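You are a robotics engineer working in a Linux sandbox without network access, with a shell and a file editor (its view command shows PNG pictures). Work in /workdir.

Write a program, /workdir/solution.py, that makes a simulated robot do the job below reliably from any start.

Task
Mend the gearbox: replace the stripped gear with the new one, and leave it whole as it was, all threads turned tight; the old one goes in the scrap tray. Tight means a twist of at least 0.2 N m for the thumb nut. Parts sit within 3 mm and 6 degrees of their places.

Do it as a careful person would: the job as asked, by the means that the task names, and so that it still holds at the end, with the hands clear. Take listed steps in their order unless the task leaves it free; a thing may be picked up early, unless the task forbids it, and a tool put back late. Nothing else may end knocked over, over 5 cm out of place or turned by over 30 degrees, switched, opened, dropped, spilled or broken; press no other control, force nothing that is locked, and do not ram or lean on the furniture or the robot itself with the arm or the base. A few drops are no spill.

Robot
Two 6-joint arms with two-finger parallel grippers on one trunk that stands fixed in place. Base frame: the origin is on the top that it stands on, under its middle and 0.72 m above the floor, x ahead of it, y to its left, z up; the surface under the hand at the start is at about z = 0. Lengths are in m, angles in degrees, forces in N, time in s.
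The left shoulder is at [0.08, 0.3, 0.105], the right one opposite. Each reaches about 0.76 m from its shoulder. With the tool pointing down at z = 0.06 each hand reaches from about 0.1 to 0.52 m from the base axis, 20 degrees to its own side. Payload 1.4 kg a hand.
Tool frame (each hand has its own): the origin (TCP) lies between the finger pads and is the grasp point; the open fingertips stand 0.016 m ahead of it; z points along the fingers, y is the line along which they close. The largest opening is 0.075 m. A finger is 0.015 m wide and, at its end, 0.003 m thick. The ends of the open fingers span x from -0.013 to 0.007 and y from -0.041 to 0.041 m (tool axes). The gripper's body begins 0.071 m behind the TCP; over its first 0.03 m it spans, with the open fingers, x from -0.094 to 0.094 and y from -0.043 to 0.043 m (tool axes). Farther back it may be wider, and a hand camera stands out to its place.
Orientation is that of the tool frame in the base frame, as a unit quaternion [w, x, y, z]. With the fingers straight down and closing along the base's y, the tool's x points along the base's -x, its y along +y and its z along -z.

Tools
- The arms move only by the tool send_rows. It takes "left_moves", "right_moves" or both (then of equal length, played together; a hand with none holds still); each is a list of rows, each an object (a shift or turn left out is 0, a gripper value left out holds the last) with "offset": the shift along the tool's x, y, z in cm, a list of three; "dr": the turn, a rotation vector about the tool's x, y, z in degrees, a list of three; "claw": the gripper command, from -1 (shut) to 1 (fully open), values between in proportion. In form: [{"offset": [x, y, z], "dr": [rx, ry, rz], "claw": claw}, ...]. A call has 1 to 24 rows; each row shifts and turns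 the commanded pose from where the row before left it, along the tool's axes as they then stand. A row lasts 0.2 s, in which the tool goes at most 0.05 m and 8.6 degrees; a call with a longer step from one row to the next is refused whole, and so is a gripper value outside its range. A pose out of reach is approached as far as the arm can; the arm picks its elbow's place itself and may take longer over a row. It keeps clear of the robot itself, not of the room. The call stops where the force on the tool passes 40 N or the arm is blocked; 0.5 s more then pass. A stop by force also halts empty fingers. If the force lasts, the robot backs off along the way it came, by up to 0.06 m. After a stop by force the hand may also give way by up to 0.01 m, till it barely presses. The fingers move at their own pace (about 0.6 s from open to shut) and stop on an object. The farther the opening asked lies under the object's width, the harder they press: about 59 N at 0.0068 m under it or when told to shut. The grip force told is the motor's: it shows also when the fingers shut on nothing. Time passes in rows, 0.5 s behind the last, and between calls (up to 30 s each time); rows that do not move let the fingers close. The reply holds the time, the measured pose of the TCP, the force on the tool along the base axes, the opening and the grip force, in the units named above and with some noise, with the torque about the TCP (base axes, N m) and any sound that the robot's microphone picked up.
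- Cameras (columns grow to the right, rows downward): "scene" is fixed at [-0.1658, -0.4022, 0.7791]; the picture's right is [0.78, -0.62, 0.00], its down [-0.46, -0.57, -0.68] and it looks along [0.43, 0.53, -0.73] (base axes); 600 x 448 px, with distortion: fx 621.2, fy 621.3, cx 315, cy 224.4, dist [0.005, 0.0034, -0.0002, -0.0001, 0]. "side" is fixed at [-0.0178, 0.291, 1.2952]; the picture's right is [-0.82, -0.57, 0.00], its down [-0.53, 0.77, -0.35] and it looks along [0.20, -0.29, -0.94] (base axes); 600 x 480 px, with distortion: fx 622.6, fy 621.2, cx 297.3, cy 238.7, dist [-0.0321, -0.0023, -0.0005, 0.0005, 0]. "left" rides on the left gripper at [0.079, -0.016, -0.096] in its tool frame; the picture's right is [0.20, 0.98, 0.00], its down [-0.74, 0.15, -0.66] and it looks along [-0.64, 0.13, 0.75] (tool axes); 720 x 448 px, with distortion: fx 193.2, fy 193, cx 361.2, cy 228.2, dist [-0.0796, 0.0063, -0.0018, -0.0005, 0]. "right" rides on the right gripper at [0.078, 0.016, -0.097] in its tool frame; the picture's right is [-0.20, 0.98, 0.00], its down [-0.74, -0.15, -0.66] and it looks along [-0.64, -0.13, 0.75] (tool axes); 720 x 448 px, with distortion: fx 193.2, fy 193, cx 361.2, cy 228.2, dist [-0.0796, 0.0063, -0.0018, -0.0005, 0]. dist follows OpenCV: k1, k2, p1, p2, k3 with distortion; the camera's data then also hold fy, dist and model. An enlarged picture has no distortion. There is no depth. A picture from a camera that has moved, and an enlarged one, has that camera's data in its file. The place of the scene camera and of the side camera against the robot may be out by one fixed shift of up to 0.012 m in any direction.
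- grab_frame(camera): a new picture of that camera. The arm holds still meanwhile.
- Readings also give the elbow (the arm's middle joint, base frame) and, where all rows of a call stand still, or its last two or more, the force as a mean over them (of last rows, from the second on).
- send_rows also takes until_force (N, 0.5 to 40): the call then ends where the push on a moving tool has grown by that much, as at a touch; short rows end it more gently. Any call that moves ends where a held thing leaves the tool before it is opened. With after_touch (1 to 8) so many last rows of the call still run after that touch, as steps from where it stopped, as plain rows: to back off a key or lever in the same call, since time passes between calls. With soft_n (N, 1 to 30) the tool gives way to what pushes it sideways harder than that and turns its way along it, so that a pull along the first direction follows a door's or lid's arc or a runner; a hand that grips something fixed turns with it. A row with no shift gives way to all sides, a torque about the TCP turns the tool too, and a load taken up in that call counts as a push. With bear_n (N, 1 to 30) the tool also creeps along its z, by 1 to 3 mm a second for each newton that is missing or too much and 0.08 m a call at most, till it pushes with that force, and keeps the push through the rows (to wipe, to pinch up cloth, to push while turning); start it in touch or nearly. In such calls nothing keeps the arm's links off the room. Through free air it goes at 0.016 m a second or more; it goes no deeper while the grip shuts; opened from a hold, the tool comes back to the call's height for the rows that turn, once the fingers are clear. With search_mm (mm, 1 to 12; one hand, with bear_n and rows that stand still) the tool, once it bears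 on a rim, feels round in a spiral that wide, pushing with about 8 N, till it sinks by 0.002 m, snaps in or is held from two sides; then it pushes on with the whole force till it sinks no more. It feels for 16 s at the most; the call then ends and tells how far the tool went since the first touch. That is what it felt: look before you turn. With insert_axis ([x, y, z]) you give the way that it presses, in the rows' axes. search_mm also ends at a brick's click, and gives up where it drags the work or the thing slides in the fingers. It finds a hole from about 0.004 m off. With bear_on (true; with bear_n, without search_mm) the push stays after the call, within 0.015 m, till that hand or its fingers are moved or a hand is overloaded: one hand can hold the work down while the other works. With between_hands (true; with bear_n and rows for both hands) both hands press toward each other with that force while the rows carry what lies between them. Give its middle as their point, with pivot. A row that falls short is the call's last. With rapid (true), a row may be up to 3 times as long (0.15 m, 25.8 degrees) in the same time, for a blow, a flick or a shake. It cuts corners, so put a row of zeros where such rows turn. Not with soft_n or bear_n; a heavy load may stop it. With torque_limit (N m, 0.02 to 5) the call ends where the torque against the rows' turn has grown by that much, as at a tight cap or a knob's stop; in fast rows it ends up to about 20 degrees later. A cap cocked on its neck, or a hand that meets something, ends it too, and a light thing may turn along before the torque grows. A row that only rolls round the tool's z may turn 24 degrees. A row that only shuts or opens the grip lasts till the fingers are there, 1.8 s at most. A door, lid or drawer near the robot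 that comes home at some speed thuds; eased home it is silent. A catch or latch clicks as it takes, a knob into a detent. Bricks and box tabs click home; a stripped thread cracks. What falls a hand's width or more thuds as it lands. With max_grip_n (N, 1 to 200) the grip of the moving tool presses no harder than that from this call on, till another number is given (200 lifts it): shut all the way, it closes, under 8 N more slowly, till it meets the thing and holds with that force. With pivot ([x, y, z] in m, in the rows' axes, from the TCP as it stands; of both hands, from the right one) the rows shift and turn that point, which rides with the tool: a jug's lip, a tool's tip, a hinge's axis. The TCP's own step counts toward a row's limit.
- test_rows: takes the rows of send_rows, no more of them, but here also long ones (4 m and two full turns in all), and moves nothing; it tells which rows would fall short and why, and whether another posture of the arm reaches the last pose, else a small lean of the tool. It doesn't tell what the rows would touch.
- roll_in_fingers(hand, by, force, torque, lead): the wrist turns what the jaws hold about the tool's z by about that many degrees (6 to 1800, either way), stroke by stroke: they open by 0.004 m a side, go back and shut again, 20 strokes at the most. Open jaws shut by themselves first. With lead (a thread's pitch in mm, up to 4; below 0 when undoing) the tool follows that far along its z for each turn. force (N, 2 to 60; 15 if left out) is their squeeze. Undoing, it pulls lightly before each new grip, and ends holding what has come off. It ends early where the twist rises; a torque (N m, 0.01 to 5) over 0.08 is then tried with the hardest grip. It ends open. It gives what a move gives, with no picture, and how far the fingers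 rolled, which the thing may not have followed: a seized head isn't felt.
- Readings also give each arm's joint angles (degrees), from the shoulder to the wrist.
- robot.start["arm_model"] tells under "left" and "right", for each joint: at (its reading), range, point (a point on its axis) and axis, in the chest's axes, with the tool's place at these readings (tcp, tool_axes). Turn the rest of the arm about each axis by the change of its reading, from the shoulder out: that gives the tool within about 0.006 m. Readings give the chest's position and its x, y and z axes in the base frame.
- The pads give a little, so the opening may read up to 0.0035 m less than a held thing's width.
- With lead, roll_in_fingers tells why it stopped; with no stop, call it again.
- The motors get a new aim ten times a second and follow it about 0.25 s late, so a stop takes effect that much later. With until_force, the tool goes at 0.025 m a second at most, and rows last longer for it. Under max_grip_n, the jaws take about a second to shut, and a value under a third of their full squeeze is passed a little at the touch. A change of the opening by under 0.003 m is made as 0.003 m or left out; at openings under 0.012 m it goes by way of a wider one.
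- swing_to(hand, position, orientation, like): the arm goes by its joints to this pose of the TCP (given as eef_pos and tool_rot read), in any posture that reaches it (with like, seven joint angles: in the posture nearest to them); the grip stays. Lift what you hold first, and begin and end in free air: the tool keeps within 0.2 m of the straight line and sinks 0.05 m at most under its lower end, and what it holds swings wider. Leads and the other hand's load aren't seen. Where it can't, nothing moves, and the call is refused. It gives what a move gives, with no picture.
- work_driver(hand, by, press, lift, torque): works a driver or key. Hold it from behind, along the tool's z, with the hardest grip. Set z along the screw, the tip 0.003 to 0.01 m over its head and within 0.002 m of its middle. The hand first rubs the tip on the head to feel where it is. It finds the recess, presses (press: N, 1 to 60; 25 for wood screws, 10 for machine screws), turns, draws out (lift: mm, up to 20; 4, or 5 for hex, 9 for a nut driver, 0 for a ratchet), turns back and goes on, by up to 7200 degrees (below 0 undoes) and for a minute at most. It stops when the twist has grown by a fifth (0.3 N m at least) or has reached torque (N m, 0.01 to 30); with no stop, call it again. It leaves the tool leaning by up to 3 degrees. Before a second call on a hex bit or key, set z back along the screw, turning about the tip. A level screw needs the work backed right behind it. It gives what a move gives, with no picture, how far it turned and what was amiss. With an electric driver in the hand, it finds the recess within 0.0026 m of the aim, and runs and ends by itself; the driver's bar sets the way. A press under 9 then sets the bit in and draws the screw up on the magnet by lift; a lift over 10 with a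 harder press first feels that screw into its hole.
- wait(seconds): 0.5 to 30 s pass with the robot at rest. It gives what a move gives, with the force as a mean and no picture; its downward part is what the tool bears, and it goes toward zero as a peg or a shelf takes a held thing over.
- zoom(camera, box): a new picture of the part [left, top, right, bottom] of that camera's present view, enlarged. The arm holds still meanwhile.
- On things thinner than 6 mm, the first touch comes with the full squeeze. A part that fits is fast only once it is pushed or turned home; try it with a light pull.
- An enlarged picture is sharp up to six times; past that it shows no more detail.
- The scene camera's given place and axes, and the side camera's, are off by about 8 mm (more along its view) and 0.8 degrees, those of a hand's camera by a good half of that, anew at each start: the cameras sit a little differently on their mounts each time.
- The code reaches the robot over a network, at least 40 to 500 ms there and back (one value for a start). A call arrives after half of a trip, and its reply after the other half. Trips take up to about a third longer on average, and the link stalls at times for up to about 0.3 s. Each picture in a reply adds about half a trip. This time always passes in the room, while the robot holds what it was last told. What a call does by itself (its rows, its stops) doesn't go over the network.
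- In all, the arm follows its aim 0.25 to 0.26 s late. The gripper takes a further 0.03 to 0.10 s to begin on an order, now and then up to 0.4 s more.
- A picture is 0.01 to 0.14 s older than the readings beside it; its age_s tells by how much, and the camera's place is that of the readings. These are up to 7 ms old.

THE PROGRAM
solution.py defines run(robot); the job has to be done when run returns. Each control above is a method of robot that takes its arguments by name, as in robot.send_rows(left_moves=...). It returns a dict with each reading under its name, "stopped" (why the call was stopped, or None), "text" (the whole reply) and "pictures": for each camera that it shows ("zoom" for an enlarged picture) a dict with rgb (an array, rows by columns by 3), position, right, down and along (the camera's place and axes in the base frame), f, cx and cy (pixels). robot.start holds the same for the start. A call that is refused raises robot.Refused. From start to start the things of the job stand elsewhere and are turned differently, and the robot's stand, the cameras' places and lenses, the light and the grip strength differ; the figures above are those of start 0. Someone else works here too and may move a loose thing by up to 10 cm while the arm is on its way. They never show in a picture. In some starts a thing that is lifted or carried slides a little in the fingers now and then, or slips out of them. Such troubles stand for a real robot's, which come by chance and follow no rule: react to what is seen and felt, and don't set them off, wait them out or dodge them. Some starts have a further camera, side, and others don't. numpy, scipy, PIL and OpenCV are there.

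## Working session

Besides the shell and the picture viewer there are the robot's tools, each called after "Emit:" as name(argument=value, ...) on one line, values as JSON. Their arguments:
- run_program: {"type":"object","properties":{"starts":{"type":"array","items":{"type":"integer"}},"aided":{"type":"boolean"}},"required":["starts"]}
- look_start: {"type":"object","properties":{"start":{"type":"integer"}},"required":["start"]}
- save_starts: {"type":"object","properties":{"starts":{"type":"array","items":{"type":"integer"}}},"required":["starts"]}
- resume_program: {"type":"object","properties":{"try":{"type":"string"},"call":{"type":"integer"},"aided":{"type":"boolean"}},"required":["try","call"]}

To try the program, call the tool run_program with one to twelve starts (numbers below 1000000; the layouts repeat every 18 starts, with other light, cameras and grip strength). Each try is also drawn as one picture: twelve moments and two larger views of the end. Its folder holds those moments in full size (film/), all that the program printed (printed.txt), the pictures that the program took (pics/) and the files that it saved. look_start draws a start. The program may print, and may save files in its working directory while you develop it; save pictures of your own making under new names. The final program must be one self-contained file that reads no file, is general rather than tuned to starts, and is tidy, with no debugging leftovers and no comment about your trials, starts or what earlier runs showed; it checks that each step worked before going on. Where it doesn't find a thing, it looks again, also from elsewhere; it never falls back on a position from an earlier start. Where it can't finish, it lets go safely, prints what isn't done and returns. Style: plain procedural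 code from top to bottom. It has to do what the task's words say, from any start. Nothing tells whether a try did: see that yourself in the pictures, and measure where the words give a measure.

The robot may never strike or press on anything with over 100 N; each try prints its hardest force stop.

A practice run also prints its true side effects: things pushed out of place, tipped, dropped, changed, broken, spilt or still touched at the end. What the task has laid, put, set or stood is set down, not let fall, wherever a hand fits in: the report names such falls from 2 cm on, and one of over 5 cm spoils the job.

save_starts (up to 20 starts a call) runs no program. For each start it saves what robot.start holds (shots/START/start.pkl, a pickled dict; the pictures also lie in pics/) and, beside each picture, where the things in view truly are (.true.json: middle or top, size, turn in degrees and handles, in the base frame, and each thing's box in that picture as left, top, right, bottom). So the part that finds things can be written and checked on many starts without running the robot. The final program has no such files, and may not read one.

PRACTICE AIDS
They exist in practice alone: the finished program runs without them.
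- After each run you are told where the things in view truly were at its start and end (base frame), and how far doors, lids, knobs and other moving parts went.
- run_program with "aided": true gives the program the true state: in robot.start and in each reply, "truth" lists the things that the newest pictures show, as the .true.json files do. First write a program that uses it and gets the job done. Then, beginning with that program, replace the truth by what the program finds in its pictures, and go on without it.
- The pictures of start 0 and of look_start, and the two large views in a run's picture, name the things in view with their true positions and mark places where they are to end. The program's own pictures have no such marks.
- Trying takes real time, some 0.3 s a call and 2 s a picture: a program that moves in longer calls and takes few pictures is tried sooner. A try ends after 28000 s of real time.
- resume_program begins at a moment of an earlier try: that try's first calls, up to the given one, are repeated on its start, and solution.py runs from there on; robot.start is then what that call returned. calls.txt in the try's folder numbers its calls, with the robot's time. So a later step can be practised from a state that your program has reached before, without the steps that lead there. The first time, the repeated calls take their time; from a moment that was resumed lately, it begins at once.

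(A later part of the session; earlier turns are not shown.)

```bash
cd /workdir; cat src/fb_lost.py
```

```text
# ---------------------------------------------------------------- finding a part that has fallen or been moved

def size_of(name):
    return max(KINDS[name]['height'], KINDS[name]['girth'])


def may_show(world, thing, colour):
    """Whether this colour is to be expected on a known thing; the bore of a loose part looks black."""
    if thing not in KINDS:
        return thing == 'leaflet' or thing == 'gearbox' and colour == 'grey'
    shown = KINDS[thing]['colours'] + ['black'] * (world['parts'][thing]['where'] == 'table')
    return colour in shown or 'green' in colour and 'green' in shown[0]


def view_for(world, arm, name):
    """A view with its evidence: how much each pixel speaks for the part being there (1) or against it (-1)."""
    view = take_view(world, arm)
    weigh_colours(world, view, name)
    return view


def weigh_colours(world, view, name):
    pic, back, things = view['pic'], inv(view_pose(view)), known_things(world)
    things.pop(name, None)
    masks, telling, fitting = colours(pic), 0, 0
    for colour in KINDS[name]['colours']:
        alike = [points for thing, points in things.items() if may_show(world, thing, colour)]
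        alike = [solid(points / MM) for points in alike + STAND * (colour in ('black', 'grey'))]
        telling = np.maximum(telling, masks[colour] * open_view(pic, [(alike, back)]))
        fitting = np.maximum(fitting, masks[colour])
    view['evidence'] = (telling - (1 - fitting) * (.3 + .7 * masks['wood'])) * open_view(pic, view['hiding'])


def likely_places(world, view, name, near):
    """Where the view shows something of the part's colour and size; the clearest and nearest first."""
    if name == 'cover':
        return search(world, [view], name, .5)
    pic, size = view['pic'], KINDS[name]['girth'] / CELL
    layer = on_grid(pic, view_pose(view), open_view(pic, []), view['evidence'].clip(0, 1), .01, 0.)
    scores = cv2.GaussianBlur(layer, (0, 0), .25 * size) - 1.5 * cv2.GaussianBlur(layer, (0, 0), .9 * size)
    ranks, places = scores - .5 * np.linalg.norm(GRID - near[:2], axis=2) - 9 * (scores < .08), []
    while len(places) < 3 and ranks.max() > -1:
        cell = np.unravel_index(ranks.argmax(), ranks.shape)
        say('  spot', name, 'p%d' % pic.get('n', 0), '%.2f' % scores[cell], GRID[cell] * 1000)
        places.append(shift(*GRID[cell], .01))
        ranks[np.linalg.norm(GRID - GRID[cell], axis=2) < .03] = -9
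    return places


def outline_of(view, name, T):
    """A mask of the pixels that the part would cover at T."""
    mask, seen = np.zeros(view['evidence'].shape, np.uint8), inv(view_pose(view)) @ T
    for corners in (feature['corners'] for feature in KINDS[name]['body'] if 'corners' in feature):
        pixels = project(view['pic'], apply(seen, corners))
        cv2.fillConvexPoly(mask, cv2.convexHull((8 * pixels).astype(np.int32)), 1, cv2.LINE_8, 3)
    return mask


def standing_out(view, name, T):
    """How well the part at T accounts for a patch of its colour, from -1 to 1."""
    inside = outline_of(view, name, T)
    around = cv2.dilate(inside, np.ones((9, 9))) - cv2.dilate(inside, np.ones((3, 3)))
    return ((view['evidence'] * inside).sum() - (view['evidence'].clip(0, 1) * around).sum()) / (inside.sum() + 1)


def slide_to_colours(view, name, T, span):
    """Moves the part at its height, by up to span, to where it covers most evidence; gives that sum and the pose."""
    mask, camera = outline_of(view, name, T), view_pose(view)
    x, y, width, height = cv2.boundingRect(mask)
    waist = apply(inv(camera), waist_of(name, T))
    pixel = max(.05, waist[2]) / view['pic']['f']
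    n = int(span / pixel)
    if not width:
        return 0., T
    window = np.pad(view['evidence'], n)[y:y + height + 2 * n, x:x + width + 2 * n].astype(np.float32)
    sums = cv2.matchTemplate(window, mask[y:y + height, x:x + width].astype(np.float32), cv2.TM_CCORR)
    down, right = np.array(np.unravel_index(sums.argmax(), sums.shape)) - n
    return sums.max(), onto_sight_line(camera, name, T, apply(camera, waist + [right * pixel, down * pixel, 0]))


def onto_sight_line(camera, name, T, point):
    """Moves the part at its height until the camera sees its waist in line with the point."""
    eye, waist = camera[:3, 3], waist_of(name, T)
    return shift(*eye + (point - eye) * (waist[2] - eye[2]) / min(-.001, point[2] - eye[2]) - waist) @ T


def attitudes(name, yaw):
    """The ways in which a part may have come to rest."""
    if name == 'cover':
        return [turn([0, 0, yaw + flip]) @ turn(np.array(lean) * DEG) for flip in (0, np.pi)
                for lean in ((0, 0, 0), (0, 8, 0), (0, -8, 0), (0, 18, 0), (0, -18, 0), (20, 0, 0), (-20, 0, 0))]
    tilts = {'motor': (0, 62, 93, 120), 'collar': (0, 30, 60, 90), 'spacer': (0, 30, 60, 90)}
    return [turn([0, 0, bearing]) @ turn([0, tilt * DEG, 0])
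            for tilt in tilts.get(name, (0, 28, 58, 90, 122, 152, 180))
            for bearing in np.linspace(0, 2 * np.pi, 2 + round((24 if name == 'motor' else 12) * np.sin(tilt * DEG)))[1:]]


def levelled(name, T):
    """The nearest pose in which the part stands or lies flat."""
    about = np.cross([0, 0, 1], T[:3, 2])
    R = turn(-about / (np.linalg.norm(about) + 1e-12) * wrap(tilt_of(T), np.pi / 2))
    return shift(*waist_of(name, T)) @ pose(R, [0, 0, 0]) @ shift(*-waist_of(name, T)) @ T


def turned_over(name, T):
    return T @ shift(z=KINDS[name]['height']) @ twist([0, 0, 0, np.pi, 0, 0])


def fit_any_way(world, view, pic, name, place, others):
    """Fits of the part however it lies near place, on the table or on the gearbox; the best first."""
    camera, shape, rough = view_pose(view), part_shape(name, True), []
    by_box = (np.abs(apply(inv(box_pose(world)), place[:3, 3])[:2]) < [.17, .08]).all()
    for support, R in itertools.product((0, .018, .04, .062) if by_box else (0,), attitudes(name, yaw_of(place))):
        T = pose(R, [0, 0, 0])
        T = onto_sight_line(camera, name, raised(T, support - heights_of(name, T)[0]), place[:3, 3])
        rough.append(slide_to_colours(view, name, slide_to_colours(view, name, T, .01 + .2 * size_of(name))[1], .004))
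    rough = [inv(camera) @ T for _, T in sorted(rough, key=lambda guess: -guess[0])[:40]]
    rough = [fit_edges(pic, shape, T, others, T, [.004] * 3 + [.3] * 3, (20, 10, 5)) for T in rough]
    fits = []
    for fit in sorted(rough, key=lambda fit: -fit['score'] - standing_out(view, name, camera @ fit['T']))[:5]:
        for T in [camera @ fit['T']] + [turned_over(name, camera @ fit['T'])] * (name != 'cover'):
            fits += [fit_part(pic, name, inv(camera) @ guess, others, [.004] * 3 + [lean] * 2 + [.2], .003, True)
                     for guess, lean in ((T, .2), (levelled(name, T), .03))]
    for fit in fits:
        fit['pose'] = camera @ fit['T']
        fit['colour'] = standing_out(view, name, fit['pose'])
        lean = abs(wrap(tilt_of(fit['pose']), np.pi / 2)) / DEG
        unpropped = lean < 22 and clearance(fit['pose'], KINDS[name]['body'], obstacles(world)) > .007
        likelihood = 1.1 if lean < 4 else .8 if unpropped else 1
        fit['merit'] = (fit['score'] - .3) * fit['good'] / max(fit['share'], .01) * likelihood
    return sorted(fits, key=lambda fit: -fit['merit'])


def close_look(world, name, point, side):
    """The arm and the pose for seeing close up what lies at point, if possible from this side."""
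    points, best = obstacles(world), (HOPELESS, None, None)
    choices = np.array(list(itertools.product(np.arange(0, 360, 30) * DEG, np.array([0, 15, 30]) * DEG,
                                              np.arange(0, .13, .025))))
    poses = np.array([pointing_down(*point[:2], 0, yaw, pitch) @ shift(-.01, 0, -.03 - height - size_of(name))
                      for yaw, pitch, height in choices])
    for arm in world['arms'].values():
        cost = pose_costs(arm, raised(poses, -size_of(name)), .075, size_of(name), points, -1.)
        cost += 10 * choices[:, 1] + 100 * choices[:, 2] - 3 * np.cos(choices[:, 0] - side)
        cost += 10 * is_screened(world, arm, name, point, poses) + 1e3 * is_barred(arm, poses)
        best = min(best, (cost.min(), arm, poses[cost.argmin()]), key=lambda look: look[0])
    return best[1:]


def is_credible(world, arm, name, fit):
    """Whether edges and colour agree on the part, in plain sight and where there is room for it."""
    T, things = fit['pose'], obstacles(world, ['leaflet', 'tray'])
    return (fit['share'] > max(.35, .6 - .5 * fit['colour']) and fit['merit'] > 20 and heights_of(name, T)[0] > -.012
            and clearance(T, KINDS[name]['body'], things) > -.005
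            and not is_screened(world, arm, name, waist_of(name, T), tool_pose(arm)[None])[0])


def examine(world, name, point, side):
    """Looks close up for the part near this point; tells whether it is found."""
    arm, T = close_look(world, name, point, side)
    if arm is None:
        return False
    take_turn(world, arm)
    travel(world, arm, T, .075, size_of(name) + .04)
    view, others = view_for(world, arm, name), bodies_around(world, arm, [name])
    for place in likely_places(world, view, name, point)[:2]:
        if np.linalg.norm(place[:2, 3] - point[:2]) > .07:
            continue
        reach = (max(KINDS[name]['radius'], .6 * size_of(name)) + .018) * np.vstack([np.eye(3), -np.eye(3)])
        pic = zoom_on(world, arm, apply(inv(tool_pose(arm)), place[:3, 3] + reach))
        fits = fit_any_way(world, view, pic, name, place, others)
        note_examined(world, name, view, pic, place, others, fits)
        for fit in fits:
            if fit['merit'] > .6 * fits[0]['merit'] and is_credible(world, arm, name, fit):
                T = fit['pose']
                T = turned_over(name, T) if name in ('collar', 'spacer') and T[2, 2] < 0 else T
                world['parts'][name].update(where='table', T=upright(T) if tilt_of(T) < 5 * DEG else T)
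                say('FOUND', name, T[:3, 3] * 1000, tilt_of(T) / DEG, fit['share'], fit['merit'])
                return True
    return False


def is_on_its_pin(world, arm, name):
    part, kind = world['parts'][name], KINDS[name]
    part['rise'] = 0.
    if not look_at_seat(world, arm, name, np.arange(0, kind['entry'] - kind['seat'][2, 3], .004)):
        return False
    return standing_out(view_for(world, arm, name), name, raised(seat_pose(world, name), part['rise'])) > -.15


def find_part(world, name):
    """Looks for a part on its pin, if it was last near it, and then all over the table."""
    part = world['parts'][name]
    last, examined = part['T'][:3, 3], []
    over_pin = np.linalg.norm(apply(inv(seat_pose(world, name)), last)[:2]) < .02
    if part['placed'] == 'table' and examine(world, name, waist_of(name, part['T']) * [1, 1, 0] + [0, 0, .01], 0):
        return
    for arm in look_around(world, last):
        if over_pin and is_on_its_pin(world, arm, name):
            part['where'] = 'box'
            return
        look_at_box(world, arm)
        for T in likely_places(world, view_for(world, arm, name), name, last)[:2]:
            times = sum(np.linalg.norm(T[:3, 3] - point) < .03 for point in examined)
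            examined.append(T[:3, 3])
            if times < 3 and examine(world, name, T[:3, 3], 2.1 * times):
                return
    raise Unfinished('the %s is not to be found' % name)
```

```bash
cd /workdir; cat src/g_work.py
```

```text
# ---------------------------------------------------------------- taking a part and setting it down

PITCH = .001
THREAD = .006


def lose(world, name, trouble):
    world['parts'][name].update(T=part_pose(world, name), where='lost')
    raise Setback(trouble % name)


def sight(world, arm, name):
    part = world['parts'][name]
    if part['where'] == 'box':
        check_box(world, arm)
    elif not is_screened(world, arm, name, waist_of(name, part['T']), tool_pose(arm)[None])[0]:
        if not look_at_part(world, arm, name):
            arm['barred'].append(tool_pose(arm))
            lose(world, name, 'the %s is not where it was')


def over_box(world):
    """The tool height at which the fingers pass over all that is on the gearbox."""
    return skin_of(box_shape(world))[:, 2].max() + .03


def clear_of(name, T, tool):
    """How far the tool has to rise for its fingers to be well over the part at T."""
    return heights_of(name, T)[1] - lowest_of_hand(tool, KINDS[name]['width']) + .016


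def reach_for(world, arm, name, grasp, width):
    """Brings the open fingers round the part."""
    planned = part_pose(world, name)

    def target(height):
        T = part_pose(world, name)
        return raised(T if name == 'cover' else shift(*waist_of(name, T) - waist_of(name, planned)) @ planned, height) @ grasp

    above, extra = clear_of(name, planned, target(0)), leeway(world, name, planned)
    take_turn(world, arm)
    travel(world, arm, target(above), width + extra, over_box(world) * (world['parts'][name]['where'] == 'box'), halt=True)
    for height, tolerance in ((above, extra / 6), (0, .0015)):
        if height == 0:
            go(world, arm, target(0), pace=.05)
        for _ in range(4):
            miss = np.linalg.norm(aim_of(arm)[:3, 3] - tool_pose(arm)[:3, 3])
            say('lag', height, miss * 1000)
            if height == 0 and miss > .007:
                break
            sight(world, arm, name)
            miss = np.linalg.norm(target(height)[:3, 3] - tool_pose(arm)[:3, 3])
            say('reach', name, height, untwist(inv(target(height)) @ tool_pose(arm)) * UNIT)
            if miss > tolerance:
                go(world, arm, target(height), pace=.08 if height else .05)
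            if miss < 2 * tolerance:
                break
        if miss > 2 * tolerance + .002:
            arm['barred'].append(target(0))
            raise Setback('the %s hand does not get to the %s' % (arm['hand'], name))


def grip(world, arm, name, width):
    """Shuts the fingers on the part where it is this wide."""
    set_jaws(world, arm, 0)
    if abs(arm['opening'] + .001 - width) > .0014 + .001 * is_tipped(part_pose(world, name)):
        say('grip', arm['opening'])
        set_jaws(world, arm, width + leeway(world, name, part_pose(world, name)))
        lose(world, name, 'the fingers have not closed on the %s')


def now_held(world, arm, name):
    part = world['parts'][name]
    part.update({'in hand': inv(tool_pose(arm)) @ part_pose(world, name)}, where='hand', placed=None)
    arm['holds'] = name


def check_hand(world, arm):
    if not look_in_hand(world, arm):
        raise Setback('the %s is not seen in the fingers' % arm['holds'])


def swing_round(world, arm, name, start, end, climb=0., force=0., step=7 * DEG, **options):
    """Turns the tool about the nut's axis."""
    sync(world, arm)
    shares = np.linspace(0, 1, 2 + int(abs(end - start) / step))
    goals = [raised(over_nut(world, name, start + (end - start) * share), climb * share) for share in shares]
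    q = inverse(arm, goals, margin=DEG / 2)[0]
    return play(world, arm, commands_for(arm, q + giving(arm, q, force)), **options)


def tool_yaw(arm):
    away = tool_pose(arm)[:2, 3] - arm['point'][0, :2]
    bearing = np.arctan2(away[1], away[0])
    return bearing + wrap(yaw_of(tool_pose(arm) @ inv(pointing_down(0, 0, 0))) - bearing)


def reach_for_nut(world, arm, name, yaw):
    reach_for(world, arm, name, inv(part_pose(world, name)) @ over_nut(world, name, yaw), KINDS[name]['width'])


def regrip_nut(world, arm, name, yaw):
    """Opens, swings round to yaw and takes the nut anew."""
    set_jaws(world, arm, .038)
    swing_round(world, arm, name, tool_yaw(arm), yaw, step=21 * DEG, rapid=True)
    box_may_have_moved(world, .001)
    if not look_at_seat(world, arm, name):
        check_box(world, arm)
    say('regrip', untwist(inv(over_nut(world, name, yaw)) @ tool_pose(arm)) * UNIT)
    if np.linalg.norm(over_nut(world, name, yaw)[:3, 3] - tool_pose(arm)[:3, 3]) > .0015:
        go(world, arm, over_nut(world, name, yaw), pace=.05)
    grip(world, arm, name, KINDS[name]['width'])


def unscrew(world, arm, name):
    """Turns the nut up its thread, and ends holding it free."""
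    part = world['parts'][name]
    low, high = stroke_of(world, arm, name)
    say('stroke', low / DEG, high / DEG)
    reach_for_nut(world, arm, name, low)
    climb = PITCH * (high - low) / (2 * np.pi)
    for _ in range(int(2 * THREAD / climb)):
        regrip_nut(world, arm, name, low)
        swing_round(world, arm, name, low, high, climb)
        part['rise'] = min(THREAD, part['rise'] + climb)
        if part['rise'] > THREAD - .001:
            before = tool_pose(arm)
            now_held(world, arm, name)
            glide(world, arm, raised(aim_of(arm), .005), pace=.03)
            say('pull', (tool_pose(arm)[2, 3] - before[2, 3]) * 1000, arm['force'])
            if tool_pose(arm)[2, 3] - before[2, 3] > .003:
                return
            part['where'], arm['holds'] = 'box', None
            glide(world, arm, over_nut(world, name, high), pace=.03)
    raise Setback('the %s does not come off' % name)


def over_seat(world, arm, spin, height):
    """The tool pose that holds the part this high over its seat, turned by spin."""
    name = arm['holds']
    return seat_pose(world, name) @ shift(z=height, yaw=spin) @ inv(world['parts'][name]['in hand'])


def off_seat(world, arm):
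    """The held part's pose against its seat."""
    name = arm['holds']
    return inv(seat_pose(world, name)) @ tool_pose(arm) @ world['parts'][name]['in hand']


def draw_off(world, arm):
    """Draws the held part up and clear of the gearbox; where it catches, it is let down a little and shifted."""
    name = arm['holds']
    clear = KINDS[name]['entry'] - KINDS[name]['seat'][2, 3] + .006
    spin, aside, pull = yaw_of(off_seat(world, arm)), np.zeros(3), .011
    for _ in range(24):
        height = off_seat(world, arm)[2, 3]
        if height > clear - .002:
            return
        glide(world, arm, shift(*aside) @ over_seat(world, arm, spin, min(height + pull, clear + .004)), pace=.03)
        reached = off_seat(world, arm)[2, 3]
        say('draw', name, pull, untwist(shift(yaw=-spin) @ off_seat(world, arm)) * UNIT, arm['force'])
        if reached > height + (.0055 if arm['force'][2] < -7.5 and height > .003 else .0025):
            pull = .011
        elif reached < .003 and name in SNAPPING:
            pull = min(pull + .004, .03)
        else:
            miss = seat_pose(world, name)[:3, :2] @ off_seat(world, arm)[:2, 3]
            aside = .5 * aside - .001 * miss / np.linalg.norm(miss)
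            say('CAUGHT', name, miss * 1000)
            glide(world, arm, shift(*aside) @ over_seat(world, arm, spin, max(0, reached - .008)), pace=.03)
            box_may_have_moved(world, .001)
            look_at_box(world, arm, widen=name != 'cover')
    raise Setback('the %s does not come off' % name)


def take(world, arm, name, grasp, width=None):
    """Grips the part and lifts it clear."""
    part, width = world['parts'][name], width or KINDS[name]['width']
    from_box = part['where'] == 'box'
    if from_box and name in NUTS:
        unscrew(world, arm, name)
    else:
        reach_for(world, arm, name, grasp, width)
        grip(world, arm, name, width)
        now_held(world, arm, name)
    if from_box:
        draw_off(world, arm)
        box_may_have_moved(world, .001)
    else:
        glide(world, arm, raised(tool_pose(arm), .022), pace=.04)
    look_in_hand(world, arm)
    if from_box and name == 'spool':
        part['spin'] += yaw_of(inv(seat_pose(world, name)) @ tool_pose(arm) @ part['in hand'])


def carry_to(world, arm, goal, height):
    travel(world, arm, raised(goal, height) @ inv(world['parts'][arm['holds']]['in hand']))


def set_down(world, arm, goal):
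    """Lowers the held part at goal until it rests, and lets go of it."""
    name = arm['holds']
    part = world['parts'][name]
    carry_to(world, arm, goal, .018)
    look_in_hand(world, arm)
    T = goal @ inv(part['in hand'])
    go(world, arm, raised(T, .008), pace=.05)
    for depth in (.003, .007, .011, .015):
        glide(world, arm, raised(T, -depth), pace=.025)
        say('down', depth, (tool_pose(arm)[2, 3] - T[2, 3]) * 1000, arm['force'])
        if tool_pose(arm)[2, 3] - (T[2, 3] - depth) > .0035:
            break
    if tool_pose(arm)[2, 3] > T[2, 3] + .008:
        part['blocked'] += 1
        world['free'] &= np.linalg.norm(GRID - goal[:2, 3], axis=2) > .04
        if part['blocked'] % 3:
            raise Setback('something is under the %s' % name)
    T = tool_pose(arm)
    rests = T @ part['in hand']
    part.update(where='table', placed='table', T=rests if is_tipped(goal) else upright(rests))
    arm['holds'] = None
    glide(world, arm, T, pace=.05)
    set_jaws(world, arm, arm['opening'] + .001 + leeway(world, name, rests))
    go(world, arm, raised(T, clear_of(name, rests, T) + .002), pace=.08)


def stand_on(world, arm, spot):
    name = arm['holds']
    set_down(world, arm, plan_put(world, arm, spot))
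    sight(world, arm, name)


def put_in_tray(world, arm):
    carry_to(world, arm, plan_put(world, arm, world['tray']), .05)
    seen = search(world, [take_view(world, arm)], 'tray', .55)
    if seen and np.linalg.norm(seen[0][:2, 3] - world['tray'][:2, 3]) < .025:
        world['tray'] = seen[0]
        return stand_on(world, arm, raised(world['tray'], .004))
    find_tray(world)
    raise Setback('the tray is not where it was')
```

```bash
cd /workdir; cat src/a_geom.py src/b_shapes.py src/c_parts.py
```

```text
"""Mends the winch gearbox: strips it down, swaps the green gear and builds it up again.

Every hand camera is first located against its own fingers. Edge models of the parts are then
fitted to its pictures, which gives the true place of the hand against the gearbox and of the
part in the hand. Model sizes are in mm, everything else is in m and radians.
"""
import itertools

import cv2
import numpy as np
from scipy.spatial import ConvexHull, cKDTree
from scipy.spatial.transform import Rotation

MM = 0.001
DEG = np.pi / 180
HANDS = ('left', 'right')
JOINTS = [0, 1, 3, 4, 5, 6]
EYE = np.eye(4)


# ---------------------------------------------------------------- poses and arm kinematics

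def turn(vector):
    return cv2.Rodrigues(np.array(vector, float))[0]


def pose(R, p):
    T = np.eye(4)
    T[:3, :3] = R
    T[:3, 3] = p
    return T


def shift(x=0., y=0., z=0., yaw=0.):
    return pose(turn([0, 0, yaw]), [x, y, z])


def inv(T):
    return pose(T[:3, :3].T, -T[:3, :3].T @ T[:3, 3])


def apply(T, points):
    return np.asarray(points) @ T[:3, :3].T + T[:3, 3]


def twist(v):
    return pose(turn(v[3:]), v[:3])


def untwist(T):
    return np.r_[T[:3, 3], Rotation.from_matrix(T[:3, :3]).as_rotvec()]


def yaw_of(T):
    return np.arctan2(T[1, 0] - T[0, 1], T[0, 0] + T[1, 1])


def tilt_of(T):
    return np.arccos(np.clip(T[2, 2], -1, 1))


def wrap(angle, period=2 * np.pi):
    return (angle + period / 2) % period - period / 2


def raised(T, height):
    return shift(z=height) @ T


def pointing_down(x, y, z, yaw=0., pitch=0.):
    """Tool pose; at yaw 0 the camera is on the robot's side, and pitch leans the fingers away from it."""
    return pose(turn([0, 0, yaw]) @ turn([0, np.pi - pitch, 0]), [x, y, z])


def forward(arm, q):
    """Tool poses and Jacobians for rows of joint angles."""
    R = np.tile(np.eye(3), (len(q), 1, 1))
    p = np.zeros((len(q), 3))
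    axes, points = [], []
    for i in range(6):
        axis, point = arm['axis'][i], arm['point'][i]
        K = np.cross(np.eye(3), axis)
        angle = (q[:, i] - arm['at'][i])[:, None, None]
        axes.append(R @ axis)
        points.append(R @ point + p)
        R = R @ (np.eye(3) + np.sin(angle) * K + (1 - np.cos(angle)) * (K @ K))
        p = points[-1] - R @ point
    T = np.tile(EYE, (len(q), 1, 1))
    T[:, :3, :3] = R @ arm['tool'][:3, :3]
    T[:, :3, 3] = R @ arm['tool'][:3, 3] + p
    axes, points = np.stack(axes, 2), np.stack(points, 2)
    return T, np.concatenate([np.cross(axes, T[:, :3, 3, None] - points, axis=1), axes], 1)


def tool_at(arm, q):
    return forward(arm, q[None])[0][0]


def pose_errors(goals, T):
    spin = Rotation.from_matrix(goals[:, :3, :3] @ T[:, :3, :3].transpose(0, 2, 1)).as_rotvec()
    return np.c_[goals[:, :3, 3] - T[:, :3, 3], spin]


def inverse(arm, goals, seed=None, margin=DEG):
    """True joint angles for tool poses. At a joint's end the orientation gives way, not the place."""
    goals = np.asarray(goals)
    low = arm['range'][:, 0] + arm['offset'] + margin
    high = arm['range'][:, 1] + arm['offset'] - margin
    if seed is None:
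        away = goals[:, :2, 3] - 0.044 * goals[:, :2, 0] - arm['point'][0, :2]
        bearing = np.arctan2(away[:, 1], away[:, 0])
        roll = wrap(np.arctan2(-goals[:, 0, 1], goals[:, 1, 1]) - bearing)
        seed = np.tile(np.array([0, 20, 90, 70, 90, 0]) * DEG, (len(goals), 1))
        seed[:, 0] = bearing * np.sign(arm['axis'][0, 2])
        seed[:, 5] = roll * np.sign(arm['axis'][5, 2])
    q = np.clip(np.broadcast_to(seed, (len(goals), 6)), low, high)
    weight = np.array([1, 1, 1, .02, .02, .02])
    for _ in range(25):
        T, J = forward(arm, q)
        error = pose_errors(goals, T) * weight
        J = J * weight[:, None]
        free = np.ones(q.shape, bool)
        for _ in range(2):
            A = J * free[:, None]
            At = A.transpose(0, 2, 1)
            step = np.linalg.solve(At @ A + 1e-6 * np.eye(6), At @ error[..., None])[..., 0]
            free &= ~((q <= low) & (step < 0) | (q >= high) & (step > 0))
        largest = np.abs(step).max(1, keepdims=True)
        q = np.clip(q + step * np.minimum(1, .3 / (largest + 1e-12)), low, high)
        if largest.max() < 1e-5:
            break
    return q, pose_errors(goals, forward(arm, q)[0])


# ---------------------------------------------------------------- shapes
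# A shape is a list of features: edges (points and directions), cylinder flanks and convex solids.

def circle(r, z, x=0., count=24, phase=0.):
    angle = phase + np.arange(count) * 2 * np.pi / count
    return np.c_[x + r * np.cos(angle), r * np.sin(angle), np.full(count, z)]


def line(corners, step=2., closed=False):
    corners = np.asarray(corners, float)
    if closed:
        corners = np.vstack([corners, corners[:1]])
    points, directions = [], []
    for a, b in zip(corners[:-1], corners[1:]):
        length = np.linalg.norm(b - a)
        count = max(1, round(length / step))
        points.append(a + (b - a) * ((np.arange(count) + .5) / count)[:, None])
        directions.append(np.tile((b - a) / length, (count, 1)))
    return {'points': np.vstack(points) * MM, 'directions': np.vstack(directions)}


def ring(r, z, x=0., count=48):
    points = circle(r, z, count=count)
    return {'points': (points + [x, 0, 0]) * MM, 'directions': np.cross([0, 0, 1], points) / r}


def frame(a, b, z, x=0., cut=0., step=2.):
    edge = line([[a, b, z], [-a, b, z], [-a, -b, z], [a, -b, z]], step, True)
    keep = (np.abs(edge['points'][:, :2]) < np.array([a - cut, b - cut]) * MM).any(1)
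    return {'points': edge['points'][keep] + [x * MM, 0, 0], 'directions': edge['directions'][keep]}


def flank(r, z0, z1, x=0.):
    return {'flank': np.array([r, z0, z1, x]) * MM}


def solid(corners):
    corners = np.asarray(corners, float) * MM
    return {'planes': np.unique(ConvexHull(corners).equations.round(7), axis=0), 'corners': corners}


def drum(r, z0, z1, x=0.):
    feature = solid(np.vstack([circle(r - .15, z0 + .15, x), circle(r - .15, z1 - .15, x)]))
    levels = np.linspace(z0, z1, 2 + int((z1 - z0) / 10))
    feature['skin'] = np.vstack([circle(r, z, x, int(6 + r)) for z in levels]) * MM
    return feature


def rim(r, *levels):
    """Outermost points that hide nothing, such as the tips of teeth."""
    return {'skin': np.vstack([circle(r, z, count=30) for z in levels]) * MM}


def slab(a, b, z0, z1, x=0.):
    feature = solid([[x + i * (a - .15), j * (b - .15), z]
                     for i in (-1, 1) for j in (-1, 1) for z in (z0 + .15, z1 - .15)])
    feature['skin'] = frame(a, b, z1, x, step=6.)['points']
    return feature


def on_finger(side, opening, points):
    return [[x, side * (opening / 2 / MM + y), z] for x, y, z in points]


def finger_shape(opening):
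    """The edges of the finger ends that the hand camera sees."""
    outline = (((-2.5, 0, 16), (5.5, 0, 16)), ((7, .5, 15.2), (7, 2.2, 15.2)), ((-5, 0, 14.3), (-25, 0, -7.5)),
               ((7, 2.95, 13.5), (7, 7.6, -12)), ((7.3, 9.3, -17), (7.7, 19.5, -41.7)))
    core = [(x, y, z) for z, back, thick in ((15, -3, 2), (-12, -28, 7)) for x in (back, 6.6) for y in (.3, thick)]
    shape = []
    for side in (-1, 1):
        shape += [line(on_finger(side, opening, edge), .5 if edge[0][2] > 15 else 1.5) for edge in outline]
        shape.append(solid(on_finger(side, opening, core)))
    return shape


FINGER = ((16, -4, 3), (-13, -31, 8), (-37, -56, 18), (-47, -95, 23), (-71, -95, 29))  # z, back and thickness
WRIST = [slab(30, 30, -206, -146, -62)]


def hand_shape(opening, grow=0.):
    """Solids of the fingers and of the gripper's body."""
    shape = [slab(52, 43, -116, -71, -42)]
    for side, levels in itertools.product((-1, 1), zip(FINGER, FINGER[1:])):
        corners = [(x, y, z + grow * (z > 0)) for z, back, thick in levels
                   for x in (back - grow, 7.5 + grow) for y in (-grow, thick + grow)]
        shape.append(solid(on_finger(side, opening, corners)))
    return shape


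def whole_hand(opening):
    return hand_shape(opening) + [drum(34, -230, -116, -44), slab(64, 36, -132, -86, 44)]


def lowest_of_hand(poses, opening):
    """How low the hand reaches at these poses, with a margin round all but the fingertips."""
    finger = [(x, y, z) for x, z, thick in ((7, 16, 3), (-4, 16, 3), (-97, -43, 27)) for y in (0, thick)]
    camera = [(x, y, z) for x, z in ((91, -85), (109, -103)) for y in (-36, 36)]
    corners = np.array(on_finger(1, opening, finger) + on_finger(-1, opening, finger) + camera) * MM
    return (poses[..., 2, :3] @ corners.T).min(-1) + poses[..., 2, 3]


# ---------------------------------------------------------------- the parts
# The gearbox's x axis runs from the motor to the spool; each part's origin is the middle of its foot.

X_NUT, X_MOTOR, X_BLUE, X_GREEN, X_RED = 112., -67., -24.5, 18., 60.5


def toothed(profile, count, z, step):
    """An outline that repeats a profile of (angle in degrees, radius) count times."""
    corners = [[r * np.cos(a), r * np.sin(a), z] for k in range(count)
               for a, r in ((angle * DEG + 2 * np.pi * k / count, r) for angle, r in profile)]
    return line(corners, step, True)


BASE = [frame(129.6, 39.6, 14.3), slab(130, 40, 0, 14),
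        ring(27.6, 23.1, X_RED, 72), drum(27.3, 14, 22.4, X_RED), flank(8.8, 26, 53, X_RED),
        drum(8.9, 22, 55, X_RED), drum(7.3, 55, 74.5, X_RED), drum(5.8, 75, 93, X_RED),
        ring(8, 24.2, X_BLUE, 24), drum(8, 14, 24, X_BLUE)]
for x_pin in (-X_NUT, X_NUT):
    BASE += [flank(8, 16, 54, x_pin), ring(7.9, 56.7, x_pin, 32), ring(4.2, 56.7, x_pin, 24),
             ring(2, 76.7, x_pin, 16), drum(7.9, 14, 56, x_pin), drum(2.7, 56, 76, x_pin)]
for x_pin in (X_BLUE, X_GREEN):
    BASE += [ring(3, 63.7, x_pin, 20), ring(4.1, 62.1, x_pin, 24), flank(4, 26, 60, x_pin),
             drum(4, 14, 62.4, x_pin)]
SHAFT_HEX = [line(circle(4.2, 94.5, count=6), 1., True), line(circle(6.3, 92, count=6), 1., True)]
SHAFT_HEX += [line([corner, corner + [0, 0, 14]], 1.5) for corner in circle(6.3, 77, count=6)]

COVER = [frame(127.8, 23.7, 7.4, cut=4.6), frame(127.9, 24.1, 0.9, cut=4.6), slab(128, 24, 0.4, 7.2),
         frame(23.5, 23.5, 14.1, X_MOTOR, 3), frame(23.4, 23.4, 7.4, X_MOTOR, 3),
         slab(22.6, 22.6, 7, 13.8, X_MOTOR), ring(8.7, 7.5, X_RED, 32),
         ring(5.5, 7.5, X_BLUE, 24), ring(5.5, 7.5, X_GREEN, 24)]
SPOOL = [ring(21, 25.7, count=64), ring(21.1, 18.6), ring(21.1, 0.6), drum(21, 19, 25.4), drum(21, 0.5, 3.5),
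         drum(17, 3.5, 19)]
SPOOL_HEX = [line(circle(6.8, 25.7, count=6), 1., True)]
MOTOR = [ring(16.6, 93.1), flank(17.1, 50, 91), ring(17.1, 85.8), ring(17.1, 75.1), ring(17.1, 57.4),
         drum(16.6, 47, 92.8), drum(17, 47, 92), slab(18.4, 18.4, 29.5, 46.3), drum(3, 11, 29), drum(12, 0, 11)]
MOTOR_BLOCK = [frame(18.8, 18.8, 46.3, cut=2, step=2.5), frame(18.6, 18.6, 29.5, cut=2, step=1.2)]
MOTOR_BLOCK += [line([[x, y, 31], [x, y, 45]], 1.2) for x in (-18.6, 18.6) for y in (-18.6, 18.6)]
COLLAR = [ring(11.9, 10), ring(11.8, 0.7), ring(8.4, 10.5), flank(11.8, 1.5, 9), drum(11.9, 0.8, 9.9)]
SPACER = [ring(8.1, 9.7), ring(8.1, 0.4), ring(5.3, 10.3, count=32), flank(8, 1.5, 9), drum(7.9, 0.7, 10.2)]
NUT = [ring(3.4, 14.5, count=24), drum(12.2, 4.4, 13.9), drum(7.9, .5, 4.4)]
NUT_LOBES = [toothed(((0, 13.6), (7, 12.4), (15.5, 12.4)), 16, 14.5, 1.2)]
GEAR = [ring(9, 30.8), ring(5.3, 31.4, count=32), flank(8.8, 21, 30), ring(27.6, 19.3, count=120),
        drum(8.9, 19, 30.8), drum(27.3, 10, 18.8), drum(9.4, .6, 10), rim(14, 0)]

# What a part shows besides when it does not stand upright.
SPOOL_FALLEN = [ring(20.9, 3.3), flank(21, 19, 25.4), flank(21, .4, 3.2), flank(17.2, 5, 17),
                line(circle(6.6, .3, count=6), 1., True), line(circle(8, 0, count=6), 1., True)]
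MOTOR_FALLEN = [flank(3, 12, 28), flank(13.7, 1, 10)]
NUT_FALLEN = [toothed(((0, 13.7), (9, 12.6), (13.5, 12.6)), 16, 4.4, 1.2), flank(13.1, 5.5, 13.5), flank(8, .5, 4),
              ring(8.1, 0, count=64), ring(3.3, .3, count=24), rim(13.5, 4.4, 14.4)]
GEAR_FALLEN = [ring(27.2, 10, count=120), ring(5.3, .6, count=32), rim(31.8, 10, 19),
               toothed(((0, 14.4), (6.6, 11.7), (7.6, 9.5), (22.4, 9.5), (23.4, 11.7)), 12, .6, 1.2)]
GEAR_FALLEN += [line([tip, tip + [0, 0, 7]], 1.2) for tip in circle(13.9, 2.5, count=12)]

TRAY = np.vstack([frame(75, 55, z, step=8.)['points'] for z in (10, 30)])
LEAFLET = np.array([[x, y, z] for z in np.linspace(0, .265, 19) for x in np.linspace(-.21, .21, 22)
                    for y in ([.4 * z, .193 - .33 * z] if abs(x) > .2 else [.4 * z])])


def part_kind(body, fallen, colours, seat, entry, width, tip, waist, height, girth=None, radius=None, weight=.3,
              detail=(), period=360, free=True):
    """seat: x and z in the gearbox. entry: height of its foot when it comes clear of the gearbox.
    width and tip: its thickness and the fingertips' height where it is gripped standing; girth and waist: the
    same when it has fallen over. detail: edges that repeat every period degrees. free: any turn about z will do."""
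    return {'body': body, 'fallen': fallen, 'detail': list(detail), 'period': period * DEG, 'free': free,
            'colours': colours, 'seat': shift(seat[0] * MM, 0, seat[1] * MM), 'entry': entry * MM,
            'width': width * MM, 'tip': tip * MM, 'girth': (girth or width) * MM, 'waist': np.array([0, 0, waist * MM]),
            'height': height * MM, 'radius': (radius or (girth or width) / 2) * MM, 'weight': weight}


def nut_kind(x, tip):
    return part_kind(NUT, NUT_FALLEN, ['yellow'], (x, 63), entry=77, width=27.5, tip=tip, waist=9, height=14,
                     weight=.4, detail=NUT_LOBES, period=22.5)


def gear_kind(colour, seat):
    return part_kind(GEAR, GEAR_FALLEN, [colour], seat, entry=64, width=18, tip=23, waist=14.5, height=31, girth=64,
                     period=30)


KINDS = {
    'spool': part_kind(SPOOL, SPOOL_FALLEN, ['grey', 'yellow'], (X_RED, 75), entry=94.5, width=42, tip=9, waist=19,
                       height=26, detail=SPOOL_HEX, period=60, free=False),
    'motor': part_kind(MOTOR, MOTOR_FALLEN, ['black', 'yellow', 'grey'], (X_MOTOR, 34), entry=70, width=34, tip=58,
                       waist=66, height=96, radius=27, weight=2.6, detail=MOTOR_BLOCK, period=90, free=False),
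    'collar': part_kind(COLLAR, [ring(8.4, -.3)], ['yellow'], (X_RED, 63), entry=94.5, width=24, tip=3, waist=5,
                        height=10, weight=.1),
    'nut by the motor': nut_kind(-X_NUT, 8),
    'nut by the spool': nut_kind(X_NUT, 5),
    'cover': part_kind(COVER, [], ['grey', 'black'], (0, 56), entry=94.5, width=48.6, tip=1, waist=4, height=14,
                       radius=130, weight=1.9, free=False),
    'spacer': part_kind(SPACER, [ring(5.3, -.2, count=32)], ['black'], (X_GREEN, 45), entry=64, width=15.8, tip=3.5,
                        waist=5, height=10, weight=0),
    'blue gear': gear_kind('blue', (X_BLUE, 24)),
    'stripped gear': gear_kind('dull green', (X_GREEN, 14)),
    'new gear': gear_kind('green', (X_GREEN, 14)),
}
NUTS = ('nut by the motor', 'nut by the spool')
SNAPPING = ('motor', 'spool')


def seated(shape, seat):
    """A part's shape in the gearbox's frame."""
    move = seat[:3, 3]
    moved = []
    for feature in shape:
        feature = dict(feature)
        for key in ('points', 'skin', 'corners'):
            if key in feature:
                feature[key] = feature[key] + move
        if 'flank' in feature:
            feature['flank'] = feature['flank'] + [0, move[2], move[2], move[0]]
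        if 'planes' in feature:
            planes = feature['planes']
            feature['planes'] = np.c_[planes[:, :3], planes[:, 3] - planes[:, :3] @ move]
        moved.append(feature)
    return moved


def skin_of(shape):
    return np.vstack([feature['skin'] for feature in shape if 'skin' in feature])


def heights_of(name, T):
    """The heights of the part's lowest and highest points at the pose T."""
    z = apply(T, skin_of(KINDS[name]['body'] + KINDS[name]['fallen']))[:, 2]
    return (T[2, 3] if tilt_of(T) < DEG else z.min()), z.max()


def waist_of(name, T):
    return apply(T, KINDS[name]['waist'])
```

```bash
cd /workdir; cat src/d_vision.py src/da_colour.py
```

```text
# ---------------------------------------------------------------- fitting shapes to pictures
# A body is a shape with its pose in the camera's frame.

def camera_pose(pic):
    axes = np.array([pic['right'], pic['down'], pic['along']]).T
    return pose(Rotation.from_matrix(axes).as_matrix(), pic['position'])


def project(pic, points):
    depth = np.maximum(points[..., 2], 1e-3)
    x, y = points[..., 0] / depth, points[..., 1] / depth
    if 'dist' in pic:
        k1, k2, p1, p2 = pic['dist'][:4]
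        r = np.minimum(x * x + y * y, 9.)
        k = 1 + k1 * r + k2 * r * r
        x, y = x * k + 2 * p1 * x * y + p2 * (r + 2 * x * x), y * k + p1 * (r + 2 * y * y) + 2 * p2 * x * y
    return np.stack([pic['cx'] + pic['f'] * x, pic['cy'] + pic.get('fy', pic['f']) * y], -1)


def in_picture(pic, points, pixels):
    height, width = pic['rgb'].shape[:2]
    return (points[..., 2] > .02) & (pixels > 3).all(-1) & (pixels < [width - 4, height - 4]).all(-1)


def edges_of(shape, eye):
    points, directions = [np.zeros((0, 3))], [np.zeros((0, 3))]
    for feature in shape:
        if 'points' in feature:
            points.append(feature['points'])
            directions.append(feature['directions'])
        elif 'flank' in feature:
            r, z0, z1, x = feature['flank']
            away = eye[:2] - [x, 0]
            spread = np.arccos(min(1, r / np.linalg.norm(away)))
            z = np.linspace(z0, z1, 2 + int((z1 - z0) / .0012))
            for angle in np.arctan2(away[1], away[0]) + np.array([-spread, spread]):
                points.append(np.c_[0 * z + x + r * np.cos(angle), 0 * z + r * np.sin(angle), z])
                directions.append(np.tile([0, 0, 1.], (len(z), 1)))
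    return np.vstack(points), np.vstack(directions)


def hidden(points, bodies):
    covered = np.zeros(len(points), bool)
    for shape, T in bodies:
        back = inv(T)
        local = apply(back, points)
        for planes in (feature['planes'] for feature in shape if 'planes' in feature):
            start = local @ planes[:, :3].T + planes[:, 3]
            slope = planes[:, :3] @ back[:3, 3] + planes[:, 3] - start
            cross = -start / np.where(np.abs(slope) < 1e-12, 1e-12, slope)
            enter = np.maximum(np.where(slope < 0, cross, 0).max(1), 0)
            covered |= enter < np.minimum(np.where(slope >= 0, cross, 1).min(1), 1)
    return covered


def seen_edges(pic, shape, T, others):
    """Visible edge points in the shape's frame, their pixels and their normals in the picture."""
    local, directions = edges_of(shape, inv(T)[:3, 3])
    points = apply(T, local)
    pixels = project(pic, points)
    keep = in_picture(pic, points, pixels)
    keep[keep] = ~hidden(points[keep], [(shape, T)] + others)
    along = project(pic, apply(T, local[keep] + 1e-4 * directions[keep])) - pixels[keep]
    along /= np.linalg.norm(along, axis=1, keepdims=True) + 1e-12
    return local[keep], pixels[keep], np.c_[-along[:, 1], along[:, 0]]


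def sample(image, pixels):
    pixels = pixels.astype(np.float32)
    return cv2.remap(image, pixels[..., 0], pixels[..., 1], cv2.INTER_LINEAR, borderMode=cv2.BORDER_REPLICATE)


def tones(pic):
    if 'tones' not in pic:
        pic['tones'] = cv2.GaussianBlur(np.sqrt(pic['rgb'].astype(np.float32) + 12), (0, 0), .7)
    return pic['tones']


def edge_marks(pic, pixels, normals, reach):
    """Where each normal crosses an edge of the picture, and how clear that edge is."""
    steps = np.arange(-reach - 2., reach + 3)
    across = pixels[:, None] + normals[:, None] * steps[:, None]
    along = np.c_[normals[:, 1], -normals[:, 0]][:, None]
    profile = sum(sample(tones(pic), across + k * along) for k in (-1.2, 0, 1.2)) / 3
    slope = np.linalg.norm(profile[:, 2:] - profile[:, :-2], axis=2) / 2
    a, b, c = slope[:, :-2], slope[:, 1:-1], slope[:, 2:]
    peak = (b > a) & (b >= c)
    at = steps[2:-2] + np.where(peak, .5 * (a - c) / np.minimum(a - 2 * b + c, -1e-9), 0)
    return at, np.where(peak, b ** 2 / (b ** 2 + .35 ** 2), 0)


def fit_edges(pic, shape, T, others, expected, spread, reaches):
    """Pulls the shape onto the picture's edges; spread is how far it may be from the expected pose."""
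    prior = np.diag(1 / np.asarray(spread, float) ** 2)
    for reach in reaches:
        local, pixels, normals = seen_edges(pic, shape, T, others)
        if len(local) < 12:
            return {'T': T, 'info': np.zeros((6, 6)), 'share': 0., 'good': 0., 'score': -1.}
        at, clear = edge_marks(pic, pixels, normals, reach)
        J = np.stack([((project(pic, apply(T @ twist(v), local)) - pixels) * normals).sum(1) / 1e-5
                      for v in np.eye(6) * 1e-5], 1)
        gone = untwist(inv(expected) @ T)
        step = np.zeros(6)
        for width in np.geomspace(reach / 2, max(.7, reach / 6), 6):
            votes = clear * np.exp(-.5 * ((at - (J @ step)[:, None]) / width) ** 2)
            total = votes.sum(1)
            weight = total / (total + .25) / (4 * width ** 2)
            info = J.T @ (J * weight[:, None])
            pull = J.T @ (weight * (votes * at).sum(1) / (total + 1e-9))
            step = np.linalg.solve(info + prior, pull - prior @ gone)
        T = T @ twist(step)
    good = (clear * np.exp(-.5 * (at - (J @ step)[:, None]) ** 2)).max(1)
    gone = untwist(inv(expected) @ T)
    return {'T': T, 'info': info, 'share': good.mean(), 'good': good.sum(),
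            'score': good.sum() / (len(good) + 10) - .003 * gone @ prior @ gone}


def slide_to_match(pic, shape, T, others, span):
    """Moves the shape across the view, by up to span pixels, to where the edges run as it has them."""
    local, pixels, normals = seen_edges(pic, shape, T, others)
    if len(local) < 12:
        return T
    if 'grain' not in pic:
        half = cv2.resize(tones(pic), None, fx=.5, fy=.5, interpolation=cv2.INTER_AREA)
        gx, gy = cv2.Sobel(half, cv2.CV_32F, 1, 0) / 8, cv2.Sobel(half, cv2.CV_32F, 0, 1) / 8
        grain = np.dstack([(gx * gx - gy * gy).sum(2), 2 * (gx * gy).sum(2)])
        pic['grain'] = cv2.GaussianBlur(grain / ((gx * gx + gy * gy).sum(2) + .16)[..., None], (0, 0), .8)
    n = max(2, int(span / 2))
    grain = np.pad(pic['grain'], ((n, n), (n, n), (0, 0)))
    wanted = np.c_[normals[:, 0] ** 2 - normals[:, 1] ** 2, 2 * normals.prod(1)].astype(np.float32)
    score = sum(grain[y:y + 2 * n + 1, x:x + 2 * n + 1] @ k
                for (x, y), k in zip(np.round(pixels / 2 - .25).astype(int), wanted))
    y, x = np.unravel_index(score.argmax(), score.shape)
    depth = np.median(apply(T, local)[:, 2])
    return shift(*(2 * np.array([x - n, y - n]) * depth / pic['f'])) @ T


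def find_shape(pic, shape, guesses, others, spread, span):
    """The best fit from several guesses; span is how far off they may be, in m."""
    fits = []
    for guess in guesses:
        pixels = min(150, span * pic['f'] / max(.08, guess[2, 3]))
        for T in (guess, slide_to_match(pic, shape, guess, others, pixels)):
            fits.append(fit_edges(pic, shape, T, others, guess, spread, (9, 5, 3)))
        if span > .02:
            fits.append(fit_edges(pic, shape, T, others, guess, spread, (26, 15, 9, 5, 3)))
    return max(fits, key=lambda fit: fit['score'])


# ---------------------------------------------------------------- finding things by their colours
# A look is a list of (colour, weight, points); the points of one entry lie at one height.

CELL = .004
GRID = np.dstack(np.meshgrid(np.arange(0, .68, CELL), np.arange(-.7, .7, CELL), indexing='ij'))


def colours(pic):
    """Soft masks for each colour, judged against the table's wood."""
    if 'colours' not in pic:
        red, green, blue = np.log(cv2.GaussianBlur(pic['rgb'].astype(np.float32), (0, 0), .6) + 8).transpose(2, 0, 1)
        warm, cold = red - green, blue - green
        wood = (warm > .1) & (warm < .5) & (cold > -.9) & (cold < -.2) & (green > 4)
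        wood[len(wood) // 2:] = False
        warm, cold, light = (channel - np.median(channel[wood]) if wood.any() else channel - np.median(channel)
                             for channel in (warm, cold, green))

        def within(value, low, high, soft):
            return np.clip(np.minimum(value - low, high - value) / soft + .5, 0, 1)

        grey = within(cold, .13, .65, .1) * within(warm, -.33, .05, .1)
        masks = {'red': within(warm, .55, 9, .3),
                 'green': within(warm, -9, -.55, .2) * within(cold, -9, .05, .3),
                 'dull green': within(warm, -.75, -.27, .12) * within(cold, -.25, .4, .2),
                 'blue': within(cold, .7, 9, .3) * within(warm, -9, -.3, .2),
                 'yellow': within(cold, -9, -.45, .25) * within(warm, -.2, .45, .2),
                 'grey': grey * within(light, -1.4, 9, .4),
                 'black': within(light, -9, -1, .4) * within(warm, -.35, .15, .15),
                 'wood': within(cold, -.55, .11, .1) * within(warm, -.11, .33, .1) * within(light, -1.2, 9, .4)}
        printed = cv2.dilate(np.maximum(masks['blue'], masks['dull green']), np.ones((25, 25)))
        pic['colours'] = dict(masks, thing=1 - masks['wood'], printed=printed, ground=masks['wood'] + masks['red'],
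                              table=masks['wood'] * within(light, -.5, 9, .15))
    return pic['colours']


def patch(colour, weight, radii, z, x=0.):
    return colour, weight, np.vstack([circle(r, z, x, 4 + int(r / 2)) for r in radii]) * MM


def strip(colour, weight, corners, step=12., closed=False):
    return colour, weight, line(corners, step, closed)['points']


def border(colour, weight, a, b, z):
    return colour, weight, frame(a, b, z, step=14.)['points']


def round_look(colour, radius, z):
    return [patch(colour, 2, (.45 * radius, .8 * radius), z), patch('ground', 1, [radius + 7 + z / 3], 0)]


LOOKS = {
    'gearbox': [border('thing', 3, 125, 35, 14), border('grey', 1, 125, 34, 14), border('wood', 2, 140, 50, 0),
                patch('red', .7, (20, 26), 22, X_RED)],
    'tray': [border('red', 2, 71, 51, 28), border('red', 1, 45, 25, 4), border('wood', 2, 86, 66, 15)],
    'leaflet': [strip('grey', 2, [[-204, 4, 10], [204, 4, 10]]), strip('grey', 1, [[-204, 60, 150], [204, 60, 150]]),
                strip('printed', .7, [[-150, 45, 110], [150, 45, 110]]), strip('wood', 2, [[-204, -10, 0], [204, -10, 0]]),
                strip('wood', .7, [[-222, 0, 0], [-222, 30, 0]]), strip('wood', .7, [[222, 0, 0], [222, 30, 0]]),
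                strip('grey', .7, [[-200, 8, 20], [-180, 8, 20]]), strip('grey', .7, [[200, 8, 20], [180, 8, 20]])],
    'spool': round_look('grey', 21, 25), 'collar': round_look('yellow', 12, 8), 'spacer': round_look('black', 8, 8),
    'nut by the motor': round_look('yellow', 13, 10), 'nut by the spool': round_look('yellow', 13, 10),
    'blue gear': round_look('blue', 29, 19), 'new gear': round_look('green', 29, 19),
    'stripped gear': round_look('dull green', 29, 19),
    'motor': [patch('black', 1, (5, 12), 93), patch('yellow', .5, [14], 72), patch('thing', 2, [10], 40),
              patch('thing', 2, [6], 8), patch('wood', 1, [40], 0)],
    'cover': [border('grey', 2, 122, 18, 7), border('wood', 2, 138, 34, 3)],
}
YAWS = {'gearbox': np.arange(0, 360, 5), 'tray': np.arange(0, 180, 6), 'leaflet': np.arange(-140, -39, 3),
        'cover': np.arange(0, 180, 4)}


def open_view(pic, bodies):
    """A mask of the picture's pixels that show none of these bodies."""
    height, width = pic['rgb'].shape[:2]
    pixels = np.dstack(np.meshgrid(np.arange(1.5, width, 4), np.arange(1.5, height, 4)))
    lens = np.array([[pic['f'], 0, pic['cx']], [0, pic.get('fy', pic['f']), pic['cy']], [0, 0, 1]])
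    rays = cv2.undistortPoints(pixels.reshape(-1, 1, 2), lens, np.array(pic.get('dist', [0.] * 5)))[:, 0]
    clear = ~hidden(np.c_[rays, np.ones(len(rays))], bodies) & (np.linalg.norm(rays, axis=1) < 2.3)
    return cv2.resize(cv2.erode(clear.reshape(pixels.shape[:2]).astype(np.float32), np.ones((3, 3))), (width, height))


def on_grid(pic, camera, mask, layer, z, unknown=.3):
    """A layer of the picture laid on the table's grid at height z; unknown stands where the mask does not tell."""
    points = apply(inv(camera), np.dstack([GRID, np.full(GRID.shape[:2], z)]))
    pixels = project(pic, points)
    seen = in_picture(pic, points, pixels) * sample(mask, pixels)
    return (unknown + seen * (sample(layer, pixels) - unknown)).astype(np.float32)


def match_look(pic, camera, mask, look, yaws):
    """How well the look fits at each cell of the grid, at its best yaw; and that yaw."""
    pad = int(max(np.linalg.norm(points[:, :2], axis=1).max() for _, _, points in look) / CELL) + 2
    rows, columns = GRID.shape[:2]
    scores = np.zeros((len(yaws), rows, columns), np.float32)
    for colour, weight, points in look:
        layer = cv2.GaussianBlur(on_grid(pic, camera, mask, colours(pic)[colour], points[0, 2]), (0, 0), .5)
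        layer = np.pad(layer, pad, constant_values=.3)
        for score, yaw in zip(scores, yaws):
            cells = np.round(apply(shift(yaw=yaw), points)[:, :2] / CELL).astype(int) + pad
            score += weight * np.log(sum(layer[i:i + rows, j:j + columns] for i, j in cells) / len(cells) + .03)
    return np.exp(scores.max(0) / sum(weight for _, weight, _ in look)), yaws[scores.argmax(0)]
```

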